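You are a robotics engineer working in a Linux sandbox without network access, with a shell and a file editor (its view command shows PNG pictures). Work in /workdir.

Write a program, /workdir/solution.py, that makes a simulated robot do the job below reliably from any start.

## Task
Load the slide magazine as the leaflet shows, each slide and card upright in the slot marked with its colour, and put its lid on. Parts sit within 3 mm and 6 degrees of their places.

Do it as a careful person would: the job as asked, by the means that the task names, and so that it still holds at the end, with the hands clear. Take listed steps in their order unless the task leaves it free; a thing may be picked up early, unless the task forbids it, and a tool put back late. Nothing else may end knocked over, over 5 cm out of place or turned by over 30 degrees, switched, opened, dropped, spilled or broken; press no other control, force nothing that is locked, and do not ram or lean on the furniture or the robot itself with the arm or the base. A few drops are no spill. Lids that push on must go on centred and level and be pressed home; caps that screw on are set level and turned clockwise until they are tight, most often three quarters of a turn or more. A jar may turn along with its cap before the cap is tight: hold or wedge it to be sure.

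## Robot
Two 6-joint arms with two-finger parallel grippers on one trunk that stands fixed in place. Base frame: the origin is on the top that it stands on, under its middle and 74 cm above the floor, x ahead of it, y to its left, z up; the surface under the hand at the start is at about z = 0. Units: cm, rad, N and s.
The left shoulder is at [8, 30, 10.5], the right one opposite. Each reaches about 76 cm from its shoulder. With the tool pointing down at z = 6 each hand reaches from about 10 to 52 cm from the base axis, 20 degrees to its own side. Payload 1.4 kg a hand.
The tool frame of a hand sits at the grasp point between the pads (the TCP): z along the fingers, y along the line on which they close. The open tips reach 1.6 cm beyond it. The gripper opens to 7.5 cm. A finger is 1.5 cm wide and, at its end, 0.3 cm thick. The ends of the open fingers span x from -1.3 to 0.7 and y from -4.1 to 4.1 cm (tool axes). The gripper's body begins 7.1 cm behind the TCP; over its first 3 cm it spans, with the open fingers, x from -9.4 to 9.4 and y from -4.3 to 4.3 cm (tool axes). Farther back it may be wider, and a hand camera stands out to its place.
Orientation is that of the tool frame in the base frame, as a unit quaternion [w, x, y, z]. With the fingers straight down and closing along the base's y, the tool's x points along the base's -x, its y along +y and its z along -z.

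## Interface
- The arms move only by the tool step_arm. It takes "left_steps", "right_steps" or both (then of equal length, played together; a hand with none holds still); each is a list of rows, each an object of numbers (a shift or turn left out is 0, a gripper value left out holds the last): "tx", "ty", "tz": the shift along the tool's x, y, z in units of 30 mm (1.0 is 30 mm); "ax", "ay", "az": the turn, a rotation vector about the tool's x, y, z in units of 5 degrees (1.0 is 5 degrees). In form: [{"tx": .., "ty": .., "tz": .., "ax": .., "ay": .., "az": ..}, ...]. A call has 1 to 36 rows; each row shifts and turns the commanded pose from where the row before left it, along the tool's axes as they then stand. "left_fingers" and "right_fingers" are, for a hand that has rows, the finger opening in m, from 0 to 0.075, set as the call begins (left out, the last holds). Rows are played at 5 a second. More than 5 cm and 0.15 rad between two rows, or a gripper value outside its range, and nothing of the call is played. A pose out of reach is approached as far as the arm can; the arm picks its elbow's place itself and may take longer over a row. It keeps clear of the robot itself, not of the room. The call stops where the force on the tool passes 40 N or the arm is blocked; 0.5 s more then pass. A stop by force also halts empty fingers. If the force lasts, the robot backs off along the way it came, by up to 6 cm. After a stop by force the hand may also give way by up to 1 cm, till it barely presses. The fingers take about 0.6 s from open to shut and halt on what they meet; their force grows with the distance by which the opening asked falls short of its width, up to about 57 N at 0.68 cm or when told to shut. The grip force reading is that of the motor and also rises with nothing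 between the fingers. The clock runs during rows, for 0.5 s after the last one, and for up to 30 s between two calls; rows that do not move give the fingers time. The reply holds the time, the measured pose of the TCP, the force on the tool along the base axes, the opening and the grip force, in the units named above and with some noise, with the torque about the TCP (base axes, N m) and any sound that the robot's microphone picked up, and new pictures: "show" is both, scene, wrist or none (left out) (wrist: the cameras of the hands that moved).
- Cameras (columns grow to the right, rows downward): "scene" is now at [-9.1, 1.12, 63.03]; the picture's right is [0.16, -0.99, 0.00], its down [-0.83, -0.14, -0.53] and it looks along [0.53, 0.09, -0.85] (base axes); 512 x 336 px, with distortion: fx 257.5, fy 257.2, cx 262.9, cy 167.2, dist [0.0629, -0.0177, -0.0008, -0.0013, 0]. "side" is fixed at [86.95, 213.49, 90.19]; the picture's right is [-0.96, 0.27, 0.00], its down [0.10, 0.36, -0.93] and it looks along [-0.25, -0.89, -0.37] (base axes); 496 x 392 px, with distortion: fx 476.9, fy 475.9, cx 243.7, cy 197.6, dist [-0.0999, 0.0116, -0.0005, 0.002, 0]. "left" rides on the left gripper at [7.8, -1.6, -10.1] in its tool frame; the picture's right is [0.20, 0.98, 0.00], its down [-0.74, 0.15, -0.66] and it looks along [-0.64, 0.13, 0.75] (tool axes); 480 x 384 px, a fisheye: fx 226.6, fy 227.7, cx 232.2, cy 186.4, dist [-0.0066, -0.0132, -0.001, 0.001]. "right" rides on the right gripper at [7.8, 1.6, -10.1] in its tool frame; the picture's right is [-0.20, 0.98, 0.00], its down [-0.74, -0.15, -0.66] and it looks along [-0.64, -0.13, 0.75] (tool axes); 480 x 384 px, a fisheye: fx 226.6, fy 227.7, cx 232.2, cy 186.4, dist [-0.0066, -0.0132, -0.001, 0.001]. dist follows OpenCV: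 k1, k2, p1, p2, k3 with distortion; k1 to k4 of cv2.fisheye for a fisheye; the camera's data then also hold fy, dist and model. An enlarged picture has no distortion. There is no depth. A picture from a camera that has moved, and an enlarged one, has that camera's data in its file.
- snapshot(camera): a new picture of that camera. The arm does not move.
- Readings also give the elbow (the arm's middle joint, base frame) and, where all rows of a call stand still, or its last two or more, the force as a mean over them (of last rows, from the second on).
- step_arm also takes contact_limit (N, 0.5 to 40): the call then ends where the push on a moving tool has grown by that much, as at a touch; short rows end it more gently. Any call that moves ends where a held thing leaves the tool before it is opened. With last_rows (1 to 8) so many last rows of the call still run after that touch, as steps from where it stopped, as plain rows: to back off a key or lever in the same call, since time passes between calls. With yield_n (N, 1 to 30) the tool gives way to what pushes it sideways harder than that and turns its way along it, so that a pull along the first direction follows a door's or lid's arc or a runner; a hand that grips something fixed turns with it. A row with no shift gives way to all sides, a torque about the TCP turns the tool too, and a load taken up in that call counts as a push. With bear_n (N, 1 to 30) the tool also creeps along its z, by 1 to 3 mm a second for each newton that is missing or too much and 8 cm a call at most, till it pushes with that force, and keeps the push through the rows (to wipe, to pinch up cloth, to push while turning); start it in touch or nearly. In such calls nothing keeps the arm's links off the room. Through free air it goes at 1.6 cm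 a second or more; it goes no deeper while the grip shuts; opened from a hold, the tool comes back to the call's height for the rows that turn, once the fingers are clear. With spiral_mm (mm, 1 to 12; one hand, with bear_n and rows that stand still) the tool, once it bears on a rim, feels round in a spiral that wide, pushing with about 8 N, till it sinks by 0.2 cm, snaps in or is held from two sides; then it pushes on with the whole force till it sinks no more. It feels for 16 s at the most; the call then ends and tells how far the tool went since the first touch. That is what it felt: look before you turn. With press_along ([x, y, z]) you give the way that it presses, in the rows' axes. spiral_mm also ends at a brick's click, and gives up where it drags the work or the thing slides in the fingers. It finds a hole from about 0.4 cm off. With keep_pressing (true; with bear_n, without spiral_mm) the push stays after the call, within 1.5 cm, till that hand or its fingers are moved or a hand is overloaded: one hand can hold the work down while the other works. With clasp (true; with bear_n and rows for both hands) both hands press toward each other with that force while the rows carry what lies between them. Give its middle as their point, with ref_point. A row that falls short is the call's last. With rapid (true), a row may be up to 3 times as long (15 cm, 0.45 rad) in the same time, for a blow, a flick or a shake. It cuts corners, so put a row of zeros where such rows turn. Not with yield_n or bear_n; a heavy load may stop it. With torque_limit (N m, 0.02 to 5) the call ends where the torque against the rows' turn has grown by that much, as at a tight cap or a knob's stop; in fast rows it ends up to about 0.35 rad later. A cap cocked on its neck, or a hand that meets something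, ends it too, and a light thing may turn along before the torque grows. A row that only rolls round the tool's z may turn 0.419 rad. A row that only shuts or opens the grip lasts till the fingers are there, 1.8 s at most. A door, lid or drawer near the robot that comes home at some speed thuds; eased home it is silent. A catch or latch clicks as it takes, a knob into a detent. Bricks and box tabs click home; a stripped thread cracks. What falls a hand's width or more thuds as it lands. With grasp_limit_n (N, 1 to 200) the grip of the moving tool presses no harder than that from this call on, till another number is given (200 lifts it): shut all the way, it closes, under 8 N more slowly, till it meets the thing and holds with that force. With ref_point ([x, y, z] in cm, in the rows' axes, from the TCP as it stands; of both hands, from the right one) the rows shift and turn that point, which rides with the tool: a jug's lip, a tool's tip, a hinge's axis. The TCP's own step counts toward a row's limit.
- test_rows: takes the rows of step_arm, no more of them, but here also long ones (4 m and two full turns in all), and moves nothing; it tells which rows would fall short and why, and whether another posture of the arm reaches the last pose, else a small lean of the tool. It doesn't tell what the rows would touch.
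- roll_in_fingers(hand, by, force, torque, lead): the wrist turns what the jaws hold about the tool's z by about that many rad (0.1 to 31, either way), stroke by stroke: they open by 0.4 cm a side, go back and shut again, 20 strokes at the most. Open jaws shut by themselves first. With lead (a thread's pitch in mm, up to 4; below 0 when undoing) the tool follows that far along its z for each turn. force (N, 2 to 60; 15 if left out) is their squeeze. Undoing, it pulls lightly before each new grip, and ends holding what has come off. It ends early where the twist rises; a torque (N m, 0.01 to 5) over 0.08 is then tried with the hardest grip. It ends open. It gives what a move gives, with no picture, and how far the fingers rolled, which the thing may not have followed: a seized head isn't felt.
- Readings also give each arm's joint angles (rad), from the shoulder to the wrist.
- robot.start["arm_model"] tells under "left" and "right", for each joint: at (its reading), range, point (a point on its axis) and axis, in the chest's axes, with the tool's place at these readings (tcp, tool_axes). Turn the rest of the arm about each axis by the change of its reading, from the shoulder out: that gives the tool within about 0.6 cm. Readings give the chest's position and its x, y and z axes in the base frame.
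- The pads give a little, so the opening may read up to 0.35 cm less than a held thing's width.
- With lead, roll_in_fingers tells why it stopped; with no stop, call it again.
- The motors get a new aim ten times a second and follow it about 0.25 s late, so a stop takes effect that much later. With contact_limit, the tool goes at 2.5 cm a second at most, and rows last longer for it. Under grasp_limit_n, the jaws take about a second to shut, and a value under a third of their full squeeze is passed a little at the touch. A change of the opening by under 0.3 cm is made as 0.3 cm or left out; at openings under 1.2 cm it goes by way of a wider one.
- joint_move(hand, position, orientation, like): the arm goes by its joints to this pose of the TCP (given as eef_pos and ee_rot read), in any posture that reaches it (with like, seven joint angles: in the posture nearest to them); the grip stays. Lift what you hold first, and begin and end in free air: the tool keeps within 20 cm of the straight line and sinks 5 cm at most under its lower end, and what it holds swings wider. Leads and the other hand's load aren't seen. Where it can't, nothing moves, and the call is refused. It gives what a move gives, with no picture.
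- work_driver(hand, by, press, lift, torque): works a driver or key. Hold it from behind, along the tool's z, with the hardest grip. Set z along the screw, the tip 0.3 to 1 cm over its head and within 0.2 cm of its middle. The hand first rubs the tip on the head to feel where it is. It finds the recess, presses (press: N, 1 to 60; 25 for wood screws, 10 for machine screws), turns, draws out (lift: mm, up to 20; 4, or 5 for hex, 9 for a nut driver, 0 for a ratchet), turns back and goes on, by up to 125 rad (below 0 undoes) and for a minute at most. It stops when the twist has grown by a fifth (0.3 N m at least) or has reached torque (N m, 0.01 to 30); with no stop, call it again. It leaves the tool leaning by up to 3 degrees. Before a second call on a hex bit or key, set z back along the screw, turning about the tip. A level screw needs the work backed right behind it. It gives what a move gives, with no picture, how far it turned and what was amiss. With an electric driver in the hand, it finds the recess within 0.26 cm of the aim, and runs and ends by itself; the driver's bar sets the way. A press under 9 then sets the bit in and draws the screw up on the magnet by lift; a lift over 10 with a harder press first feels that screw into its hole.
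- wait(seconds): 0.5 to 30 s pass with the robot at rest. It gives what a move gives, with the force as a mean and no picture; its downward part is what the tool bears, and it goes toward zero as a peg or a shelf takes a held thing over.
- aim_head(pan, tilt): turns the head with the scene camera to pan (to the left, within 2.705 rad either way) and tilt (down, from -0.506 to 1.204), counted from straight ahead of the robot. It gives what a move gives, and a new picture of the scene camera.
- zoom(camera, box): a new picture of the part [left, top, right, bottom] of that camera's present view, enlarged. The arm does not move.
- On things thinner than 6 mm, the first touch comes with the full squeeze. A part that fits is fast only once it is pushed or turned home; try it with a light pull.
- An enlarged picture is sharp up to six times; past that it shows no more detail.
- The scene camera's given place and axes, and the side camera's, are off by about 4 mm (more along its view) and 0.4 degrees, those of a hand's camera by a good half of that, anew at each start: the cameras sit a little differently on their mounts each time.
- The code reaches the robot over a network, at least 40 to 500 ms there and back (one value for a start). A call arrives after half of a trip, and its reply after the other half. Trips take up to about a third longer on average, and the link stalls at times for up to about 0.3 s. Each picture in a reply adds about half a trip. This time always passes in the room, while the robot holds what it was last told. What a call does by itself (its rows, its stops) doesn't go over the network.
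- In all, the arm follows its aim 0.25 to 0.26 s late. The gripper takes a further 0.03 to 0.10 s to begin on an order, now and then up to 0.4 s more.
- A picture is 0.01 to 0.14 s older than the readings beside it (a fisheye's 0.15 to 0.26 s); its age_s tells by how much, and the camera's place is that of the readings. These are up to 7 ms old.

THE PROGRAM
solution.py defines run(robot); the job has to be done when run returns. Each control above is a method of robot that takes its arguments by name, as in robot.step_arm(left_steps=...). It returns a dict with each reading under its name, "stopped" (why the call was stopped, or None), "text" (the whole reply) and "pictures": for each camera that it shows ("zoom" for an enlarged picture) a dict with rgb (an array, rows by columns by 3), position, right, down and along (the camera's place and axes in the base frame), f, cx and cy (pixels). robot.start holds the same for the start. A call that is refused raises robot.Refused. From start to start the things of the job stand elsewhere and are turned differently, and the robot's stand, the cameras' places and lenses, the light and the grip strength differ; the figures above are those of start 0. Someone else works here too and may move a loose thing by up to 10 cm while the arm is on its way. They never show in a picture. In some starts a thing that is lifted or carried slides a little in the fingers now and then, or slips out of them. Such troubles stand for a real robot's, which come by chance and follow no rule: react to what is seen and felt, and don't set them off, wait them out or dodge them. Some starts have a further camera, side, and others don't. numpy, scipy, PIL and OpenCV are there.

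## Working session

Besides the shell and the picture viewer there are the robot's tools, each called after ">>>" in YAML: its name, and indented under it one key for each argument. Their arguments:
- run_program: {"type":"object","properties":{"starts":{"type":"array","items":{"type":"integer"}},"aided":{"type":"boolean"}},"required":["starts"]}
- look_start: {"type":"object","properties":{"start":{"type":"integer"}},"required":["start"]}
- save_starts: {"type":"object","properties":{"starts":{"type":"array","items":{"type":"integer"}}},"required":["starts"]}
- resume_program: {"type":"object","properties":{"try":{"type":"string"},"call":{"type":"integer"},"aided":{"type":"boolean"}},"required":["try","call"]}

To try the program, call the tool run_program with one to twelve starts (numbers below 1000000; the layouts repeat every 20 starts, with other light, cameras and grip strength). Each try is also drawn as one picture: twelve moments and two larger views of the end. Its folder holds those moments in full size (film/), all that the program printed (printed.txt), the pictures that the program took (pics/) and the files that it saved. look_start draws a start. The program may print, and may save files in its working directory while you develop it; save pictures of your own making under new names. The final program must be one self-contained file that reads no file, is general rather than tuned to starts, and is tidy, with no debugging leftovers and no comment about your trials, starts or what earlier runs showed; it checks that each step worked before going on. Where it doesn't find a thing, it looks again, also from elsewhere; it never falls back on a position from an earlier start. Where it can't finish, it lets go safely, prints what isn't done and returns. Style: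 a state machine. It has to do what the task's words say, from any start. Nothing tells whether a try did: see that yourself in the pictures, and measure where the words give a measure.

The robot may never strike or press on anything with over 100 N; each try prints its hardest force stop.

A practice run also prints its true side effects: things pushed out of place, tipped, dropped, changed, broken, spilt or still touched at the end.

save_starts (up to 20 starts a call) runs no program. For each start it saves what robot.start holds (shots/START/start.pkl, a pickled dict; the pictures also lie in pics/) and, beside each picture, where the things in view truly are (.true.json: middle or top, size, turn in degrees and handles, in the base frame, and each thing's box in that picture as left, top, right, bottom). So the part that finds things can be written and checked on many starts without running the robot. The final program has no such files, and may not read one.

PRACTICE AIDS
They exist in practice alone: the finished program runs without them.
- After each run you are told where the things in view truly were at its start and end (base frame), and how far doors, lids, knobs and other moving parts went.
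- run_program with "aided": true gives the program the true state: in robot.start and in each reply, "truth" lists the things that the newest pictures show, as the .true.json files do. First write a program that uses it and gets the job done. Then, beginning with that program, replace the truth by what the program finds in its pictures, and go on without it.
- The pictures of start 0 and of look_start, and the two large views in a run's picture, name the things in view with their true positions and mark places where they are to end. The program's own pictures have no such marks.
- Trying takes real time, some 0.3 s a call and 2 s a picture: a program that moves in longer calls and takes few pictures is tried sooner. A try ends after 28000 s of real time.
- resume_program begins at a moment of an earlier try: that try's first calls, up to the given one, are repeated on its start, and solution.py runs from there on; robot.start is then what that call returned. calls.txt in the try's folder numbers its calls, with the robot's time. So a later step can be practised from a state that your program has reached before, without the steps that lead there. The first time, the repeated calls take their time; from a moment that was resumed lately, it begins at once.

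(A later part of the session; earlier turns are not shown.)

```bash
cd /workdir/runs/031_start2310; grep -v "nudge\|dip \|route\|creep" log.txt | awk '/MOVED/{n=9} n>0{print; n--}' | cut -c1-150 | head -70; grep -n -B6 -A3 "no free way" log.txt | cut -c1-170
```

```text
[334 0s] MOVED rack
[336 655s]   #1   rack     s=0.20 c=0.14 n=138 d=[ 0.03 -0.72 -0.08 -0.5  -0.05  0.2 ] sd=[0.13 0.14 0.06] x2=25
[336 655s]   #2 W rack     s=0.29 c=0.66 n=167 d=[ 5.62 -1.09  0.03  0.02  0.05  0.29] sd=[1.21 1.21 0.06] x2=23
[336 655s]   #3   yellow   s=0.30 c=0.47 n=31 d=[ 0.01  0.01  0.    0.11 -0.    0.03] sd=[0.2  0.15 0.06] x2=0
[336 655s] PRINT Trouble: the yellow slide isn't where it was
[336 655s] RECOVER left yellow op=2.44
[338 664s] SEARCH left yellow op=2.44
[339 664s]   #4   magazine s=0.81 c=0.96 n=141 d=[ 0.06 -0.01 -0.01  0.01  0.03 -0.04] sd=[0.13 0.11 0.08] x2=0
[339 664s]   #5 W magazine s=0.81 c=0.96 n=141 d=[ 0.07 -0.01  0.    0.    0.01 -0.06] sd=[1.21 1.2  0.08] x2=0
[351 694s] MOVED mag
[353 702s]   #20   yellow   s=0.79 c=0.76 n=21 d=[ 0.01 -0.    0.    0.02 -0.04  0.05] sd=[0.05 0.03 0.08] x2=0
[353 702s]   #21 W yellow   s=0.80 c=0.76 n=21 d=[ 0.02 -0.   -0.02  0.01 -0.03  0.05] sd=[0.4  0.03 0.36] x2=0
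[354 702s]   #22   magazine s=0.43 c=0.12 n=132 d=[-0.43 -0.21 -0.01 -0.1   0.18 -0.1 ] sd=[0.14 0.13 0.05] x2=14
[354 702s]   #23 W magazine s=0.81 c=0.88 n=135 d=[-0.43 -2.61 -0.05 -0.07  0.02 -0.1 ] sd=[1.21 1.21 0.06] x2=6
[354 702s] CHOOSE left yellow op=0.23 off=[-0.58 -1.26  6.6  -0.23  0.08 -0.27]
[354 702s] CARRY left yellow op=0.23 off=[-0.58 -1.26  6.6  -0.23  0.08 -0.27]
[356 705s]   #24   yellow   s=0.82 c=0.81 n=21 d=[ 0.01 -0.    0.    0.03 -0.06  0.04] sd=[0.05 0.03 0.08] x2=0
[356 705s]   #25 W yellow   s=0.82 c=0.81 n=21 d=[ 0.01 -0.    0.    0.03 -0.11  0.04] sd=[0.4  0.03 0.36] x2=0
[371 726s] MOVED rack2
[373 732s]   #40   rack     s=0.09 c=0.69 n=91 d=[ 0.01 -0.13 -0.08 -0.15 -0.12  0.2 ] sd=[0.14 0.13 0.09] x2=2
[373 732s]   #41 W rack     s=0.52 c=0.69 n=75 d=[-1.47  2.69  0.03  0.12  0.06 -0.94] sd=[1.21 1.21 0.09] x2=7
[373 732s]   #42   card     s=0.46 c=0.64 n=31 d=[ 0.04 -0.01 -0.    0.06  0.01  0.07] sd=[0.23 0.06 0.06] x2=0
[373 732s] CHOOSE left card op=2.44
[373 732s] APPROACH left card op=2.44 grip=[  1.17   0.     2.99 163.14   0.   -76.07] cost=1.25 q=[0.03 0.8  1.11 0.68 2.28 0.81]
[375 736s]   #43   rack     s=0.62 c=0.67 n=88 d=[-0.05  0.24 -0.01  0.02 -0.08  0.74] sd=[0.18 0.12 0.08] x2=7
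[375 736s]   #44 W rack     s=0.66 c=0.65 n=91 d=[-0.12  0.28 -0.03 -0.13 -0.07  0.95] sd=[1.21 1.21 0.08] x2=0
[375 736s]   #45   card     s=0.74 c=0.70 n=29 d=[ 0.03  0.06 -0.02 -0.22  0.1   0.07] sd=[0.14 0.05 0.05] x2=2
[383 752s] MOVED mag2
[383 752s] PRINT Trouble: the left arm finds no free way
[383 752s] RECOVER left card op=0.26 off=[-31.56  30.08   7.37   1.11   0.64   8.15]
[385 758s] SEARCH left card op=0.26 off=[ -8.78  15.48  38.52  10.99  24.61 -48.7 ]
[386 758s]   #51   magazine s=0.07 c=0.04 n=148 d=[-0.01  0.01  0.    0.   -0.    0.03] sd=[0.12 0.11 0.08] x2=0
[386 758s]   #52 W magazine s=0.21 c=0.13 n=118 d=[-4.47  0.12  0.02 -0.   -0.   -0.57] sd=[1.21 1.21 0.08] x2=14
[389 760s]   #53   rack     s=0.79 c=0.88 n=176 d=[ 0.1   0.13  0.02  0.09 -0.08 -0.34] sd=[0.17 0.15 0.11] x2=2
[389 760s]   #54 W rack     s=0.79 c=0.88 n=176 d=[ 0.1   0.13  0.03  0.09 -0.09 -0.37] sd=[1.21 1.21 0.11] x2=0
[390 760s]   #55   rack     s=0.69 c=0.68 n=178 d=[-0.09 -0.01 -0.01 -0.01 -0.03  0.03] sd=[0.11 0.12 0.07] x2=1
[409 794s] MOVED lid
[411 802s]   #75   lid      s=0.06 c=0.03 n=115 d=[ 0.04  0.    0.01  0.   -0.02 -0.02] sd=[0.17 0.16 0.09] x2=0
[411 802s]   #76 W lid      s=0.12 c=0.87 n=104 d=[ 3.05 -0.06  0.03 -0.02 -0.05  5.8 ] sd=[1.21 1.21 0.09] x2=7
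[411 802s] PRINT Trouble: the lid isn't where it was
[411 802s] RECOVER left lid op=7.47
[413 809s] SEARCH left lid op=7.47
[414 809s]   #77   magazine s=0.80 c=0.96 n=132 d=[ 0.02 -0.11 -0.    0.01  0.04 -0.06] sd=[0.08 0.09 0.06] x2=2
[414 809s]   #78 W magazine s=0.80 c=0.96 n=132 d=[ 0.03 -0.12  0.   -0.01  0.01 -0.05] sd=[1.2  1.2  0.06] x2=0
[415 809s]   #79   rack     s=0.79 c=0.88 n=176 d=[ 0.01  0.01  0.01  0.05 -0.08 -0.11] sd=[0.06 0.05 0.05] x2=0
[426 833s] MOVED mag3
[428 839s]   #91   lid      s=0.65 c=0.35 n=98 d=[-0.01  0.02 -0.    0.15  0.22 -0.03] sd=[0.04 0.03 0.04] x2=1
[428 839s]   #92 W lid      s=0.47 c=0.98 n=100 d=[-0.33  0.   -0.16  0.06  4.7  -0.09] sd=[0.69 0.03 0.35] x2=2
[429 839s]   #93   magazine s=0.05 c=0.04 n=115 d=[ 0.03 -0.07 -0.01 -0.06 -0.02 -0.06] sd=[0.13 0.13 0.06] x2=0
[429 839s]   #94 W magazine s=0.69 c=0.76 n=76 d=[ 2.94 -4.    0.    0.    0.05 -0.06] sd=[1.21 1.21 0.06] x2=17
[429 839s] PRINT Trouble: the magazine isn't where it was
[429 839s] RECOVER left lid op=4.92 off=[ 0.59 -0.05  5.18 -0.74 -0.87 -0.71]
[432 847s] SEARCH left lid op=4.92 off=[ -2.26   3.99  36.28  19.31  42.04 -46.83]
[433 847s]   #95   magazine s=0.19 c=0.05 n=124 d=[ 0.1   0.39 -0.    0.02  0.   -0.17] sd=[0.11 0.12 0.07] x2=12
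87-[379 745s]     nudge [ 0.13  0.    0.36 -0.05 -1.02 -0.34] -> [-0.12 -0.   -0.38 -0.    0.15 -0.35] [ 0 12  1  8  0  0] lag [ 6 24  6 -9 20  6] [ 3 18  5  6  6  5] [-3
88-[380 746s]     nudge [-0.12 -0.   -0.38 -0.    0.15 -0.35] -> [-0.07  0.02 -0.24 -0.03 -0.07 -0.33] [ 0 -2  0 -1  0  0] lag [ 3 18  5  6  6  5] [  4 -16   5 -17   7   
89-[383 752s]   #49   card     s=0.78 c=0.80 n=18 d=[-0.13  0.    0.25  0.04 -0.03 -0.03] sd=[0.1  0.03 0.1 ] x2=7
90-[383 752s]   #50 W card     s=0.78 c=0.80 n=18 d=[-0.13  0.    0.25  0.04  0.08 -0.04] sd=[0.42 0.03 0.37] x2=1
91-[383 752s] CARRY left card op=0.26 off=[-25.61  25.03   7.37   1.11   0.64   8.15]
92-[383 752s] MOVED mag2
93:[383 752s] PRINT Trouble: the left arm finds no free way
94-[383 752s] RECOVER left card op=0.26 off=[-31.56  30.08   7.37   1.11   0.64   8.15]
95-[384 753s]     route 0.0s len 1.80/1.80 floor [ 1.  11.1] 1.0 things 6.8
96-[385 758s] SEARCH left card op=0.26 off=[ -8.78  15.48  38.52  10.99  24.61 -48.7 ]
```

```bash
cd /workdir/dev; wc -l p[0-9]*.py devlog.py; awk 'length>120 {print FILENAME": "FNR}' p[0-9]*.py; cat b.sh; cat p0_head.py p1_geom.py p2_kin.py
```

```text
   11 p0_head.py
  193 p1_geom.py
  106 p2_kin.py
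  274 p3_fit.py
  174 p4_kit.py
   76 p5_belief.py
  288 p6_arm.py
  171 p7_cell.py
  206 p8_plan.py
  297 p9_job.py
  113 devlog.py
 1909 total
#!/bin/bash
cd /workdir/dev; cat p[0-9]*.py devlog.py "$@" > ../solution.py
"""Loads the slide magazine in the leaflet's order and puts its lid on.

Models of the things are fitted to the pictures, and one filter learns their poses together with the errors of the
arms and the cameras. The state machine is the class Job at the end. Units are cm, rad and N.
"""
from functools import cached_property

import cv2
import numpy as np
from scipy.optimize import linear_sum_assignment
from scipy.spatial.transform import Rotation

# ---------------------------------------------------------------- poses and cameras

UP = np.array([0.0, 0.0, 1.0])


def turn(vector):
    return Rotation.from_rotvec(vector).as_matrix()


def turn_of(R):
    return Rotation.from_matrix(R).as_rotvec()


def pose(R=np.eye(3), p=(0, 0, 0)):
    T = np.eye(4)
    T[:3, :3], T[:3, 3] = R, p
    return T


def shift(x=0.0, y=0.0, z=0.0):
    return pose(p=(x, y, z))


def flat(x, y, yaw, z=0.0):
    return pose(turn([0, 0, yaw]), (x, y, z))


def twist(v):
    return pose(turn(v[3:]), v[:3])


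def untwist(T):
    return np.r_[T[:3, 3], turn_of(T[:3, :3])]


def inv(T):
    return pose(T[:3, :3].T, -T[:3, :3].T @ T[:3, 3])


def apply(T, points):
    return np.asarray(points, float) @ T[:3, :3].T + T[:3, 3]


def heading(T):
    return float(np.arctan2(T[1, 0] - T[0, 1], T[0, 0] + T[1, 1]))


def levelled(T, z=0.0):
    return flat(T[0, 3], T[1, 3], heading(T), z)


def apart(A, B):
    """Distance (cm) and angle (rad) between two poses."""
    return np.linalg.norm(A[:3, 3] - B[:3, 3]), np.linalg.norm(turn_of(A[:3, :3].T @ B[:3, :3]))


def between(A, B, share):
    return A @ twist(share * untwist(inv(A) @ B))


def wrap(angle, period=2 * np.pi):
    return (angle + period / 2) % period - period / 2


def grid(*axes):
    return np.stack(np.meshgrid(*axes, indexing="ij"), -1).reshape(-1, len(axes))


HALF_TURN = flat(0, 0, np.pi)


class Picture:
    """A picture with its lens; T is the camera's pose as the robot reads it."""

    def __init__(self, data):
        self.rgb = np.asarray(data["rgb"])
        self.height, self.width = self.rgb.shape[:2]
        axes = np.c_[data["right"], data["down"], data["along"]]
        self.T = pose(Rotation.from_matrix(axes).as_matrix(), data["position"])
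        self.f = np.array([data["f"], data.get("fy", data["f"])], float)
        self.c = np.array([data["cx"], data["cy"]], float)
        self.model, self.k = data.get("model"), data.get("dist")
        self.blurs = {}

    def pixels(self, X):
        """Pixels of points that are given in the camera's frame."""
        xy, z = X[..., :2], X[..., 2:]
        if self.model == "fisheye":
            r = np.maximum(np.linalg.norm(xy, axis=-1, keepdims=True), 1e-9)
            t = np.arctan2(r, z)
            xy = xy / r * t * (1 + sum(k * t ** (2 * i + 2) for i, k in enumerate(self.k)))
        else:
            xy = xy / np.maximum(z, 1e-3)
            if self.model == "radial":
                r2 = np.minimum((xy ** 2).sum(-1, keepdims=True), 2.5)
                xy = xy * (1 + self.k[0] * r2 + self.k[1] * r2 ** 2)
        return xy * self.f + self.c

    def project(self, points):
        return self.pixels(apply(inv(self.T), points))

    def rays(self, uv):
        """Directions, in the camera's frame, through these pixels."""
        want = (np.asarray(uv, float) - self.c) / self.f
        xy = want.copy()
        for _ in range(8):
            r2 = (xy ** 2).sum(-1, keepdims=True)
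            xy = want / (1 + self.k[0] * r2 + self.k[1] * r2 ** 2) if self.model else want
        if self.model == "fisheye":
            t = np.maximum(np.linalg.norm(xy, axis=-1, keepdims=True), 1e-9)
            return np.concatenate([xy / t * np.sin(t), np.cos(t)], -1)
        return np.concatenate([xy, np.ones_like(xy[..., :1])], -1)

    def frame(self, X, margin=0.02):
        """The box whose enlargement shows these points, which are given in the camera's frame."""
        slopes, size = np.clip(X[:, :2] / np.maximum(X[:, 2:], 1), -1.6, 1.6), [self.width, self.height] * 2
        want = np.r_[slopes.min(0) - margin, slopes.max(0) + margin]
        aim = want.copy()
        for _ in range(8):
            x, y = (aim[:2] + aim[2:]) / 2
            sides = self.pixels(np.array([[aim[0], y, 1], [x, aim[1], 1], [aim[2], y, 1], [x, aim[3], 1]]))
            box = np.clip(sides[range(4), [0, 1, 0, 1]], [0, 0, 24, 24], np.subtract(size, [24, 24, 0, 0]))
            got = self.rays(grid(box[::2], box[1::2]))
            got = got[:, :2] / np.maximum(got[:, 2:], 0.2)
            aim += 0.6 * (want - np.r_[got.min(0), got.max(0)])
        box[2:] = np.maximum(box[2:], box[:2] + 24)
        return [int(v) for v in box.round()]

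    def inside(self, uv, margin=1.0):
        return ((uv >= margin) & (uv <= np.array([self.width, self.height]) - 1 - margin)).all(-1)

    def cast(self):
        """The light's colour and strength, going by the yellow table top."""
        rgb = self.rgb[::6, ::6].reshape(-1, 3) / 255
        top = (rgb[:, 1] > 0.75 * rgb[:, 0]) & (rgb[:, 2] < 0.8 * rgb[:, 1]) & (rgb[:, 1] > 0.4)
        return np.median(rgb[top], axis=0) / TOP if top.sum() > 50 else np.ones(3)

    @cached_property
    def softness(self):
        """How many times wider its edges are than those of a sharp picture."""
        grey = self.rgb.mean(2, dtype=np.float32)
        fine, coarse = (cv2.dilate(np.hypot(*np.gradient(cv2.GaussianBlur(grey, (0, 0), blur))), np.ones((5, 5))) + 1e-3
                        for blur in (0.7, 2.5))
        return float(np.clip(3.1 * np.median((coarse / fine)[coarse >= np.percentile(coarse, 92)]), 1, 1.8))

    def sample(self, uv, blur=0.7):
        """Colours (0..1) at these pixels."""
        if blur not in self.blurs:
            self.blurs[blur] = cv2.GaussianBlur(self.rgb.astype(np.float32) / 255, (0, 0), blur)
        count = uv.size // 2
        at = np.zeros((count // 1024 + 1, 1024, 2), np.float32)
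        at.reshape(-1, 2)[:count] = np.clip(uv.reshape(-1, 2), -9, 9999)
        out = cv2.remap(self.blurs[blur], at, None, cv2.INTER_LINEAR, borderMode=cv2.BORDER_REPLICATE)
        return out.reshape(-1, 3)[:count].reshape(uv.shape[:-1] + (3,))


class Box:
    """A box about the origin of T, with half sizes, and its colour where that is known."""

    def __init__(self, T, half, colour=None):
        self.T, self.half, self.colour = T, np.asarray(half, float), colour

    @classmethod
    def spanning(cls, low, high, colour=None):
        low, high = np.array(low, float), np.array(high, float)
        return cls(shift(*(low + high) / 2), np.abs(high - low) / 2, colour)

    def at(self, T):
        return Box(T @ self.T, self.half, self.colour)

    def grown(self, by):
        return Box(self.T, self.half + by, self.colour)

    def corners(self):
        return apply(self.T, grid([-1, 1], [-1, 1], [-1, 1]) * self.half)

    def distance(self, points):
        d = np.abs((points - self.T[:3, 3]) @ self.T[:3, :3]) - self.half
        return np.linalg.norm(np.maximum(d, 0), axis=-1) + np.minimum(d.max(-1), 0)

    def depth(self, points):
        """Where the rays from the origin through these points enter the box, as shares of the way to them."""
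        eye, d = inv(self.T)[:3, 3], points @ self.T[:3, :3]
        d = np.where(np.abs(d) < 1e-9, 1e-9, d)
        t0, t1 = (-self.half - eye) / d, (self.half - eye) / d
        enter, leave = np.minimum(t0, t1).max(-1), np.maximum(t0, t1).min(-1)
        return np.where((leave > enter) & (enter > 0), enter, np.inf)


def seen(points, boxes):
    """Whether points can be seen from the origin, past these boxes."""
    return np.all([np.ones(len(points), bool)] + [box.depth(points) > 1 for box in boxes], axis=0)

# ---------------------------------------------------------------- the arms' geometry

JOINTS = [0, 1, 3, 4, 5, 6]
TIP = 1.6


def about(axis, angle):
    """A stack of rotations about one coordinate axis."""
    R = np.zeros(np.shape(angle) + (3, 3))
    i, j = (axis + 1) % 3, (axis + 2) % 3
    R[..., axis, axis] = 1
    R[..., i, i] = R[..., j, j] = np.cos(angle)
    R[..., j, i] = np.sin(angle)
    R[..., i, j] = -R[..., j, i]
    return R


class Chain:
    """Closed-form kinematics of one arm, and the balls that stand for its bulk."""

    def __init__(self, start, hand):
        model = start["arm_model"][hand]
        chest = np.array(start["chest position"], float)
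        q, points = np.array(model["at"])[JOINTS], np.array(model["point"])[JOINTS] + chest
        self.limits = np.array(model["range"])[JOINTS]
        self.side = float(np.sign(model["axis"][0][2]))
        self.foot = np.array([points[0, 0], points[0, 1], 0.0])
        shoulder, elbow, wrist, bend = (points[1:5] - self.foot) @ about(2, self.side * q[0])
        self.shoulder = shoulder * [1, 0, 1]
        self.upper, self.fore = np.linalg.norm(elbow - shoulder), np.linalg.norm(wrist - elbow)
        self.kink = np.arctan2(*(wrist - elbow)[::2]) - q[1] - q[2]
        self.neck = (bend - wrist) @ about(1, q[1:4].sum())[:, 2]
        self.tool = np.zeros(3)
        T = self.forward(q)
        self.tool = (np.array(model["tcp"]) + chest - T[:3, 3]) @ T[:3, :3]
        camera = Picture(start["pictures"][hand]).T
        self.camera = inv(self.forward(q)) @ camera

    def frames(self, q):
        """Positions and axes of the upper arm, forearm, wrist and tool."""
        q = np.asarray(q, float)
        swing = about(2, self.side * q[..., 0])
        p1, R1 = self.foot + swing @ self.shoulder, swing @ about(1, q[..., 1])
        p2, R2 = p1 + self.upper * R1[..., 2], R1 @ about(1, q[..., 2] + self.kink)
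        p3, R3 = p2 + self.fore * R2[..., 2], R2 @ about(1, q[..., 3] - self.kink)
        R4 = R3 @ about(0, self.side * (q[..., 4] - np.pi / 2)) @ about(2, self.side * q[..., 5])
        return (p1, R1), (p2, R2), (p3, R3), (p3 + self.neck * R3[..., 2] + R4 @ self.tool, R4)

    def forward(self, q):
        p, R = self.frames(q)[3]
        T = np.zeros(p.shape[:-1] + (4, 4))
        T[..., :3, :3], T[..., :3, 3], T[..., 3, 3] = R, p, 1
        return T

    def jacobian(self, q):
        """Shift and turn of the TCP along the base axes, for each joint."""
        (p1, R1), (p2, _), (p3, R3), (p, R) = self.frames(q)
        bend = p3 + self.neck * R3[:, 2]
        axes = np.array([self.side * UP, R1[:, 1], R1[:, 1], R1[:, 1], self.side * R3[:, 0], self.side * R[:, 2]])
        return np.vstack([np.cross(axes, p - np.array([self.foot, p1, p2, p3, bend, bend])).T, axes.T])

    def inverse(self, T):
        """Joint angles for these poses, and the room (rad) to the nearest limit; below 0 is out of reach."""
        R = T[..., :3, :3]
        bend = T[..., :3, 3] - R @ self.tool - self.foot
        yaw = np.arctan2(bend[..., 1], bend[..., 0])
        local = about(2, -yaw) @ R
        pitch = np.arctan2(local[..., 0, 2], local[..., 2, 2]) % (2 * np.pi)
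        lean = -np.arcsin(np.clip(local[..., 1, 2], -1, 1))
        rest = about(0, -lean) @ about(1, -pitch) @ local
        out = np.hypot(bend[..., 0], bend[..., 1]) - self.neck * np.sin(pitch) - self.shoulder[0]
        up = bend[..., 2] - self.neck * np.cos(pitch) - self.shoulder[2]
        cos = (out ** 2 + up ** 2 - self.upper ** 2 - self.fore ** 2) / (2 * self.upper * self.fore)
        fold = np.arccos(np.clip(cos, -1, 1))
        lift = np.arctan2(out, up) - np.arctan2(self.fore * np.sin(fold), self.upper + self.fore * np.cos(fold))
        q = np.stack([self.side * yaw, lift, fold - self.kink, pitch - lift - fold + self.kink,
                      np.pi / 2 + self.side * lean, self.side * np.arctan2(rest[..., 1, 0], rest[..., 0, 0])], -1)
        return q, np.where(cos > 1, -0.3 - (cos - 1), self.room(q))

    def room(self, q):
        room = np.minimum(q - self.limits[:, 0], self.limits[:, 1] - q).min(-1)
        out = (self.shoulder[0] + self.upper * np.sin(q[..., 1]) + self.fore * np.sin(q[..., 1] + q[..., 2] + self.kink)
               + self.neck * np.sin(q[..., 1:4].sum(-1)))
        return np.minimum(np.minimum(room, q[..., 2] + self.kink - 0.3), (out - 6) / 25)

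    def hand_balls(self, opening):
        """Balls (x, y, z, radius) that fill the hand, in the tool frame."""
        balls = [(-4.45, 0, z, 3.1) for z in (-16.5, -14, -11.5)]
        balls += [(x, y, -8.7, 1.8) for x in (-7.6, -4.3, -0.8) for y in (-2.8, 0, 2.8)]
        lens = self.camera[:3, 3]
        balls += [(*lens, 2.2), (*(lens + [-3.5, 0, -0.8]), 1.0), (*(lens + [-6, 0, -1.3]), 1.0)]
        for z, back, radius in ((1.2, -0.3, 0.4), (0.3, -0.9, 0.45), (-0.8, -1.6, 0.55), (-2.2, -2.6, 0.75),
                                (-4.0, -4.2, 1.0), (-6.2, -8.2, 1.15)):
            for x in np.linspace(back, 0.1, 2 + int(-back / 2)):
                balls += [(x, s * (opening / 2 + radius - 0.2), z, radius) for s in (-1, 1)]
        return np.array(balls)

    def balls(self, q, hand):
        """Centres and radii of the whole arm's balls; those of the links come first."""
        links = ([(0, 0, z, 4.2) for z in (4, 9, 14, 19)] + [(0, 0, self.upper, 5.0)],
                 [(-4.5, 0, 4, 4.8), (-3.5, 0, 9, 4.0), (-2.3, 0, 14.5, 3.8), (-1, 0, 20, 3.8)],
                 [(0, 0, 0, 4.6), (-3.5, 0, 4, 3.4), (-3.5, 0, self.neck, 3.6), (0, 0, self.neck, 3.6)], hand)
        centres = [p[..., None, :] + np.asarray(b)[:, :3] @ np.swapaxes(R, -1, -2)
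                   for (p, R), b in zip(self.frames(q), links)]
        return np.concatenate(centres, -2), np.concatenate([np.asarray(b)[:, 3] for b in links])
```

```bash
cd /workdir/dev; cat p9_job.py
```

```text
# ---------------------------------------------------------------- the job

ASKEW = spread_of([0.15, 0.2, 0.6], [0, 5, 0])
LEANING = carried(spread_of([0.1, 0.15, 0.02], [5, 0.2, 2]), shift(0, 0, SLIDE[2]))
MOST_TROUBLES = 20


class Job(Cell):
    """Each state does one step, checks it, and returns the next state."""

    def __init__(self, robot):
        super().__init__(robot)
        self.magazine, self.lid, self.racks, self.parts, self.plan, self.troubles = None, None, [], [], None, 0

    def run(self):
        state = self.start
        while state:
            try:
                state = state()
            except (Trouble, self.robot.Refused) as trouble:
                print("Trouble:", trouble)
                self.troubles += 1
                for arm in self.arms:
                    arm.in_step &= isinstance(trouble, Trouble)
                state = self.recover if self.troubles < MOST_TROUBLES + 3 else self.report

    # ---- looks

    def see_magazine(self, arm):
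        self.belief.loosen(self.magazine, JOSTLED)
        picture = arm.picture(apply(self.magazine.T, grid([-5.2, 5.2], [-7, 7], [DECK])))
        if not self.see(arm, picture, self.magazine, 0.42, STANDING):
            raise Trouble("the magazine isn't where it was")

    def see_held(self):
        plan, arm, part = self.plan, self.plan.arm, self.plan.part
        if not plan.holds():
            raise Trouble(f"the {part.title} has left the fingers")
        picture = arm.picture(part.surroundings(0.9))
        return self.see(arm, picture, part, 0.45, plan.grip.spread([0.35, 0, 0.35], [0, 5, 0]))

    def see_part(self, margin):
        """Looks at the part to be taken, and at what it stands in; tells how far from its known place it was."""
        arm, part = self.plan.arm, self.plan.part
        base, before = part.holder or part, inv(arm.T) @ part.T
        self.belief.loosen(base, JOSTLED)
        picture = arm.picture(part.surroundings(margin))
        there = self.see(arm, picture, base, 0.35, STANDING)
        if part.holder:
            there = self.see(arm, picture, part, 0.45 if there else 0.6)
        if not there:
            raise Trouble(f"the {part.title} isn't where it was")
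        return apart(before, inv(arm.T) @ part.T)[0]

    def find(self, kind, name, shape, **options):
        self.things.append(kind(self.belief, name, shape, self.seek(name, shape, self.things, **options), STANDING))
        return self.things[-1]

    # ---- states

    def start(self):
        for arm in self.arms:
            arm.find_fingers()
        return self.survey

    def survey(self):
        """Finds the things on the table."""
        self.things, full = [], loaded(rack_shape(), [("slide", seat) for seat in SEATS])
        self.park(*self.arms)
        self.head.aim(0, 1.0)
        self.overview = self.head.wide
        self.leaflet = self.find(Thing, "leaflet", leaflet_shape(), margin=0)
        self.magazine = self.find(Thing, "magazine", magazine_shape())
        self.racks = [self.find(Thing, "rack", full) for _ in range(2)]
        self.lid = self.find(Lid, "lid", lid_shape(), yaw=25)
        self.things.remove(self.leaflet)
        return self.identify

    def identify(self):
        """Tells the slides apart by their colours, from one place after another while two might be mixed up."""
        misfits = {(rack, k): [] for rack in self.racks for k in range(len(SEATS))}
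        for viewer in self.lookouts():
            for rack in [rack for rack in self.racks if viewer.faces(rack.T)]:
                picture = viewer.picture(apply(rack.T, 1.15 * rack.shape.corners()))
                if self.see(viewer, picture, rack, 0.4):
                    hiding = self.hiding(viewer, [])
                    for k, seat in enumerate(SEATS):
                        misfits[rack, k] += colour_misfits(picture, inv(viewer.eye) @ rack.T @ seat, hiding)
            order, lead = sort_by_colour(misfits.values())
            if lead > 0.15:
                break
        if lead < 0.03:
            raise Trouble("the slides can't be told apart")
        places = [(SEATS[k], IN_GROOVE, rack) for rack, k in misfits]
        slides = [Slide(self.belief, k, *places[i]) for k, i in enumerate(order)]
        self.things, self.parts = self.things + slides, slides + [self.lid]
        for rack in self.racks:
            rack.shape = rack_shape()
        return self.choose

    def choose(self):
        """Plans for the next part in the leaflet's order."""
        part = next((part for part in self.parts if part.status != "done"), None)
        held = any(arm.held for arm in self.arms)
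        if not held and (not part or self.troubles >= MOST_TROUBLES):
            return self.finish
        if part.status == "placed":
            return self.inspect
        self.plan = best_plan(self, part, self.plan if held else None, self.troubles < MOST_TROUBLES)
        self.park(self.other(self.plan.arm))
        return self.carry if held else self.approach if self.plan.arm.tuned else self.tune

    def tune(self):
        """Learns the errors of an arm's readings from views of the magazine."""
        plan = self.plan.then or self.plan
        arm = plan.arm
        for height, aside in ((7.5, -3), (6, 2)):
            self.travel(arm, arm.solve(arm.raised(plan.placing(0, aside), 4, height))[0], plan.grip.opening)
            self.see_magazine(arm)
        self.plan.arm.tuned = True
        return self.choose

    def approach(self):
        plan, arm = self.plan, self.plan.arm
        self.travel(arm, arm.solve(plan.taking(3.3))[0], plan.grip.opening)
        if self.see_part(4.0) > 1.5:
            return self.choose
        arm.go(plan.taking(1.6), plan.taking())
        if self.see_part(1.8) > 1.0:
            raise Trouble(f"the {plan.part.title} has moved")
        return self.grasp

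    def grasp(self):
        plan, arm, part, grip = self.plan, self.plan.arm, self.plan.part, self.plan.grip
        arm.settle(plan.taking(), (0, 0, TIP), 0.15, 3)
        arm.grip(0, 6, grasp_limit_n=grip.force)
        if not plan.holds():
            raise Trouble(f"the fingers missed the {part.title}")
        off = untwist(inv(arm.T @ PADS) @ plan.taking() @ PADS) * [1, 0, 1, 0, 1, 0]
        part.origin = part.local, IN_GROOVE if part.holder else STANDING, part.holder
        part.put(PADS @ twist(off) @ inv(grip.T @ PADS), grip.spread([0.1, 0.01, 0.08], [0.3, 0.8, 0.3]), arm)
        arm.held = part
        arm.go(shift(0, 0, 2) @ arm.T, arm.raised(arm.T, 2.5, part.rise(part.T)), speed=1.5)
        self.see_held()
        return self.carry

    def carry(self):
        plan, arm, part = self.plan, self.plan.arm, self.plan.part
        over = plan.placing(0, part.descent[0][1] if plan.base else 0)
        self.travel(arm, arm.solve(arm.raised(over, part.clear, part.rise(over @ part.local)))[0])
        self.see_held()
        if not plan.base:
            return self.set_down
        before = inv(arm.T) @ self.magazine.T
        self.see_magazine(arm)
        return self.choose if apart(before, inv(arm.T) @ self.magazine.T)[0] > 1.5 else self.align

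    def align(self):
        plan, arm, part = self.plan, self.plan.arm, self.plan.part
        arm.go(*[plan.placing(*place) for place in part.descent], plan.hover())
        if plan.offset()[2] > part.mouth + 2:
            raise Trouble(f"the {part.title} has landed on the slides")
        self.see_held()
        self.see_magazine(arm)
        arm.settle(plan.hover(), plan.foot(), 0.1)
        return self.insert

    def insert(self):
        """Lowers the part into the mouth of its seat; where it catches, lifts it for a fresh look."""
        plan, arm, part = self.plan, self.plan.arm, self.plan.part
        plan.lower(part.free)
        self.see_held()
        self.see_magazine(arm)
        _, aside, height = plan.offset()
        if height < part.free + 0.45 and abs(aside) < 0.35:
            return self.press if part is self.lid else self.release
        plan.tries += 1
        if plan.tries == 4:
            raise Trouble(f"the {part.title} doesn't go in")
        arm.go(shift(0, 0, part.clear - height) @ arm.T)
        return self.align

    def press(self):
        for force in (4, 10, 18, 25, 10, 0):
            self.plan.arm.push(force)
        return self.release

    def release(self):
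        plan, arm = self.plan, self.plan.arm
        plan.leave()
        arm.let_go(plan.grip.width + 0.6)
        arm.go(shift(0, 0, 2.8) @ arm.T, speed=1.5)
        return self.inspect

    def inspect(self):
        """Checks, from where the camera sees it aslant, that the part stands in its seat."""
        plan, arm, part = self.plan, self.plan.arm, self.plan.part
        above = plan.placing(2.8 + part.free)
        side = np.sign((inv(part.T) @ above @ arm.lens)[1, 3]) * part.T[:3, 1]
        views = [shift(*aside * side) @ above for aside in (3, -6, 6, 0)]
        for view in [view for view in views if self.free(arm, view)] or [arm.T]:
            self.travel(arm, arm.solve(view)[0], plan.grip.width + 0.6)
            self.see_magazine(arm)
            if self.see(arm, arm.picture(part.surroundings(0.9)), part, 0.5, ASKEW):
                along, aside, height = (inv(plan.seat) @ part.local)[:3, 3]
                if max(abs(along), abs(aside), height) < 0.35:
                    part.status = "done"
                    return self.choose
                if max(abs(along), abs(aside)) < 0.5 and plan.taps < 2:
                    return self.tap
                part.status = "waiting"
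                raise Trouble(f"the {part.title} stands beside its seat")
        part.status = "lost"
        raise Trouble(f"the {part.title} isn't in its seat")

    def tap(self):
        """Pushes a part that stands too high down with the shut fingertips."""
        plan, arm, part = self.plan, self.plan.arm, self.plan.part
        plan.taps += 1
        top = apply(part.T, part.shape.corners()[:, 2].max() * UP)
        R = plan.placing()[:3, :3]
        over = pose(R, top + 1.2 * UP - TIP * R[:, 2])
        arm.go(shift(0, 0, 1) @ over, over, opening=0)
        arm.dip((0, 0, TIP), 1.2 + (inv(plan.seat) @ part.local)[2, 3])
        arm.push(part.seating_force)
        arm.go(shift(0, 0, 2.5) @ arm.T)
        plan.leave()
        return self.inspect

    def set_down(self):
        """Stands the part on the table."""
        plan, arm, part = self.plan, self.plan.arm, self.plan.part
        arm.go(plan.placing(3), plan.placing(1.2))
        plan.lower(-0.4)
        self.see_held()
        part.put(levelled(part.T, -part.foot[2]), JOSTLED + LEANING * (part is not self.lid))
        arm.let_go(plan.grip.width + 0.6)
        if plan.then and part is not self.lid:
            self.plan = plan.then
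            return self.tilt
        arm.go(shift(0, 0, 3) @ arm.T)
        return self.choose

    def tilt(self):
        """Tilts the hand to its next grip, while the slide stands between the fingers."""
        arm, part = self.plan.arm, self.plan.part
        arm.go(self.plan.taking())
        self.see(arm, arm.picture(part.surroundings(1.8)), part, 0.5)
        return self.grasp

    def recover(self):
        """Lifts the hand off the work and clears the view."""
        if not self.plan:
            return self.survey if self.troubles < 3 else self.report
        plan, arm, part = self.plan, self.plan.arm, self.plan.part
        arm.sync()
        if arm.held and not plan.holds():
            arm.held = None
            if plan.base and np.linalg.norm(plan.offset()[:2]) < 2:
                plan.leave()
            else:
                part.put(*part.origin)
        if part is not self.lid and not part.holder:
            part.status = "lost"
        if part.status == "waiting" and not arm.held:
            part.failed.append(plan)
            self.belief.loosen(part, 4 * IN_GROOVE)
        if not arm.held and arm.opening < plan.grip.width + 0.4:
            arm.let_go(plan.grip.width + 0.6)
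        lowest = apply(part.T, part.foot)[2] if arm.held else arm.T[2, 3] - TIP
        if lowest < CRUISE:
            arm.go(arm.raised(arm.T, 1, CRUISE + 1 - lowest))
        self.park(*self.arms)
        return self.report if part.status == "lost" else self.search

    def search(self):
        """Checks the things that stand on the table, and finds those again that have been moved."""
        for thing in self.things:
            shape = self.outline(thing)[0]
            if not thing.holder and not self.see(self.head, self.head.picture(apply(thing.T, 1.2 * shape.corners())),
                                                 thing, 0.4, STANDING):
                others = [other for other in self.things if not other.holder and other is not thing]
                thing.put(self.seek(thing.name, shape, others, yaw=15), STANDING)
        return self.choose

    def finish(self):
        self.park(*self.arms)
        return self.report

    def report(self):
        missing = [part.title for part in self.parts if part.status != "done"] if self.parts else ["all the parts"]
        print("Not in place: " + ", ".join(missing) if missing else "The magazine is loaded and its lid is on.")


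def run(robot):
    Job(robot).run()
```

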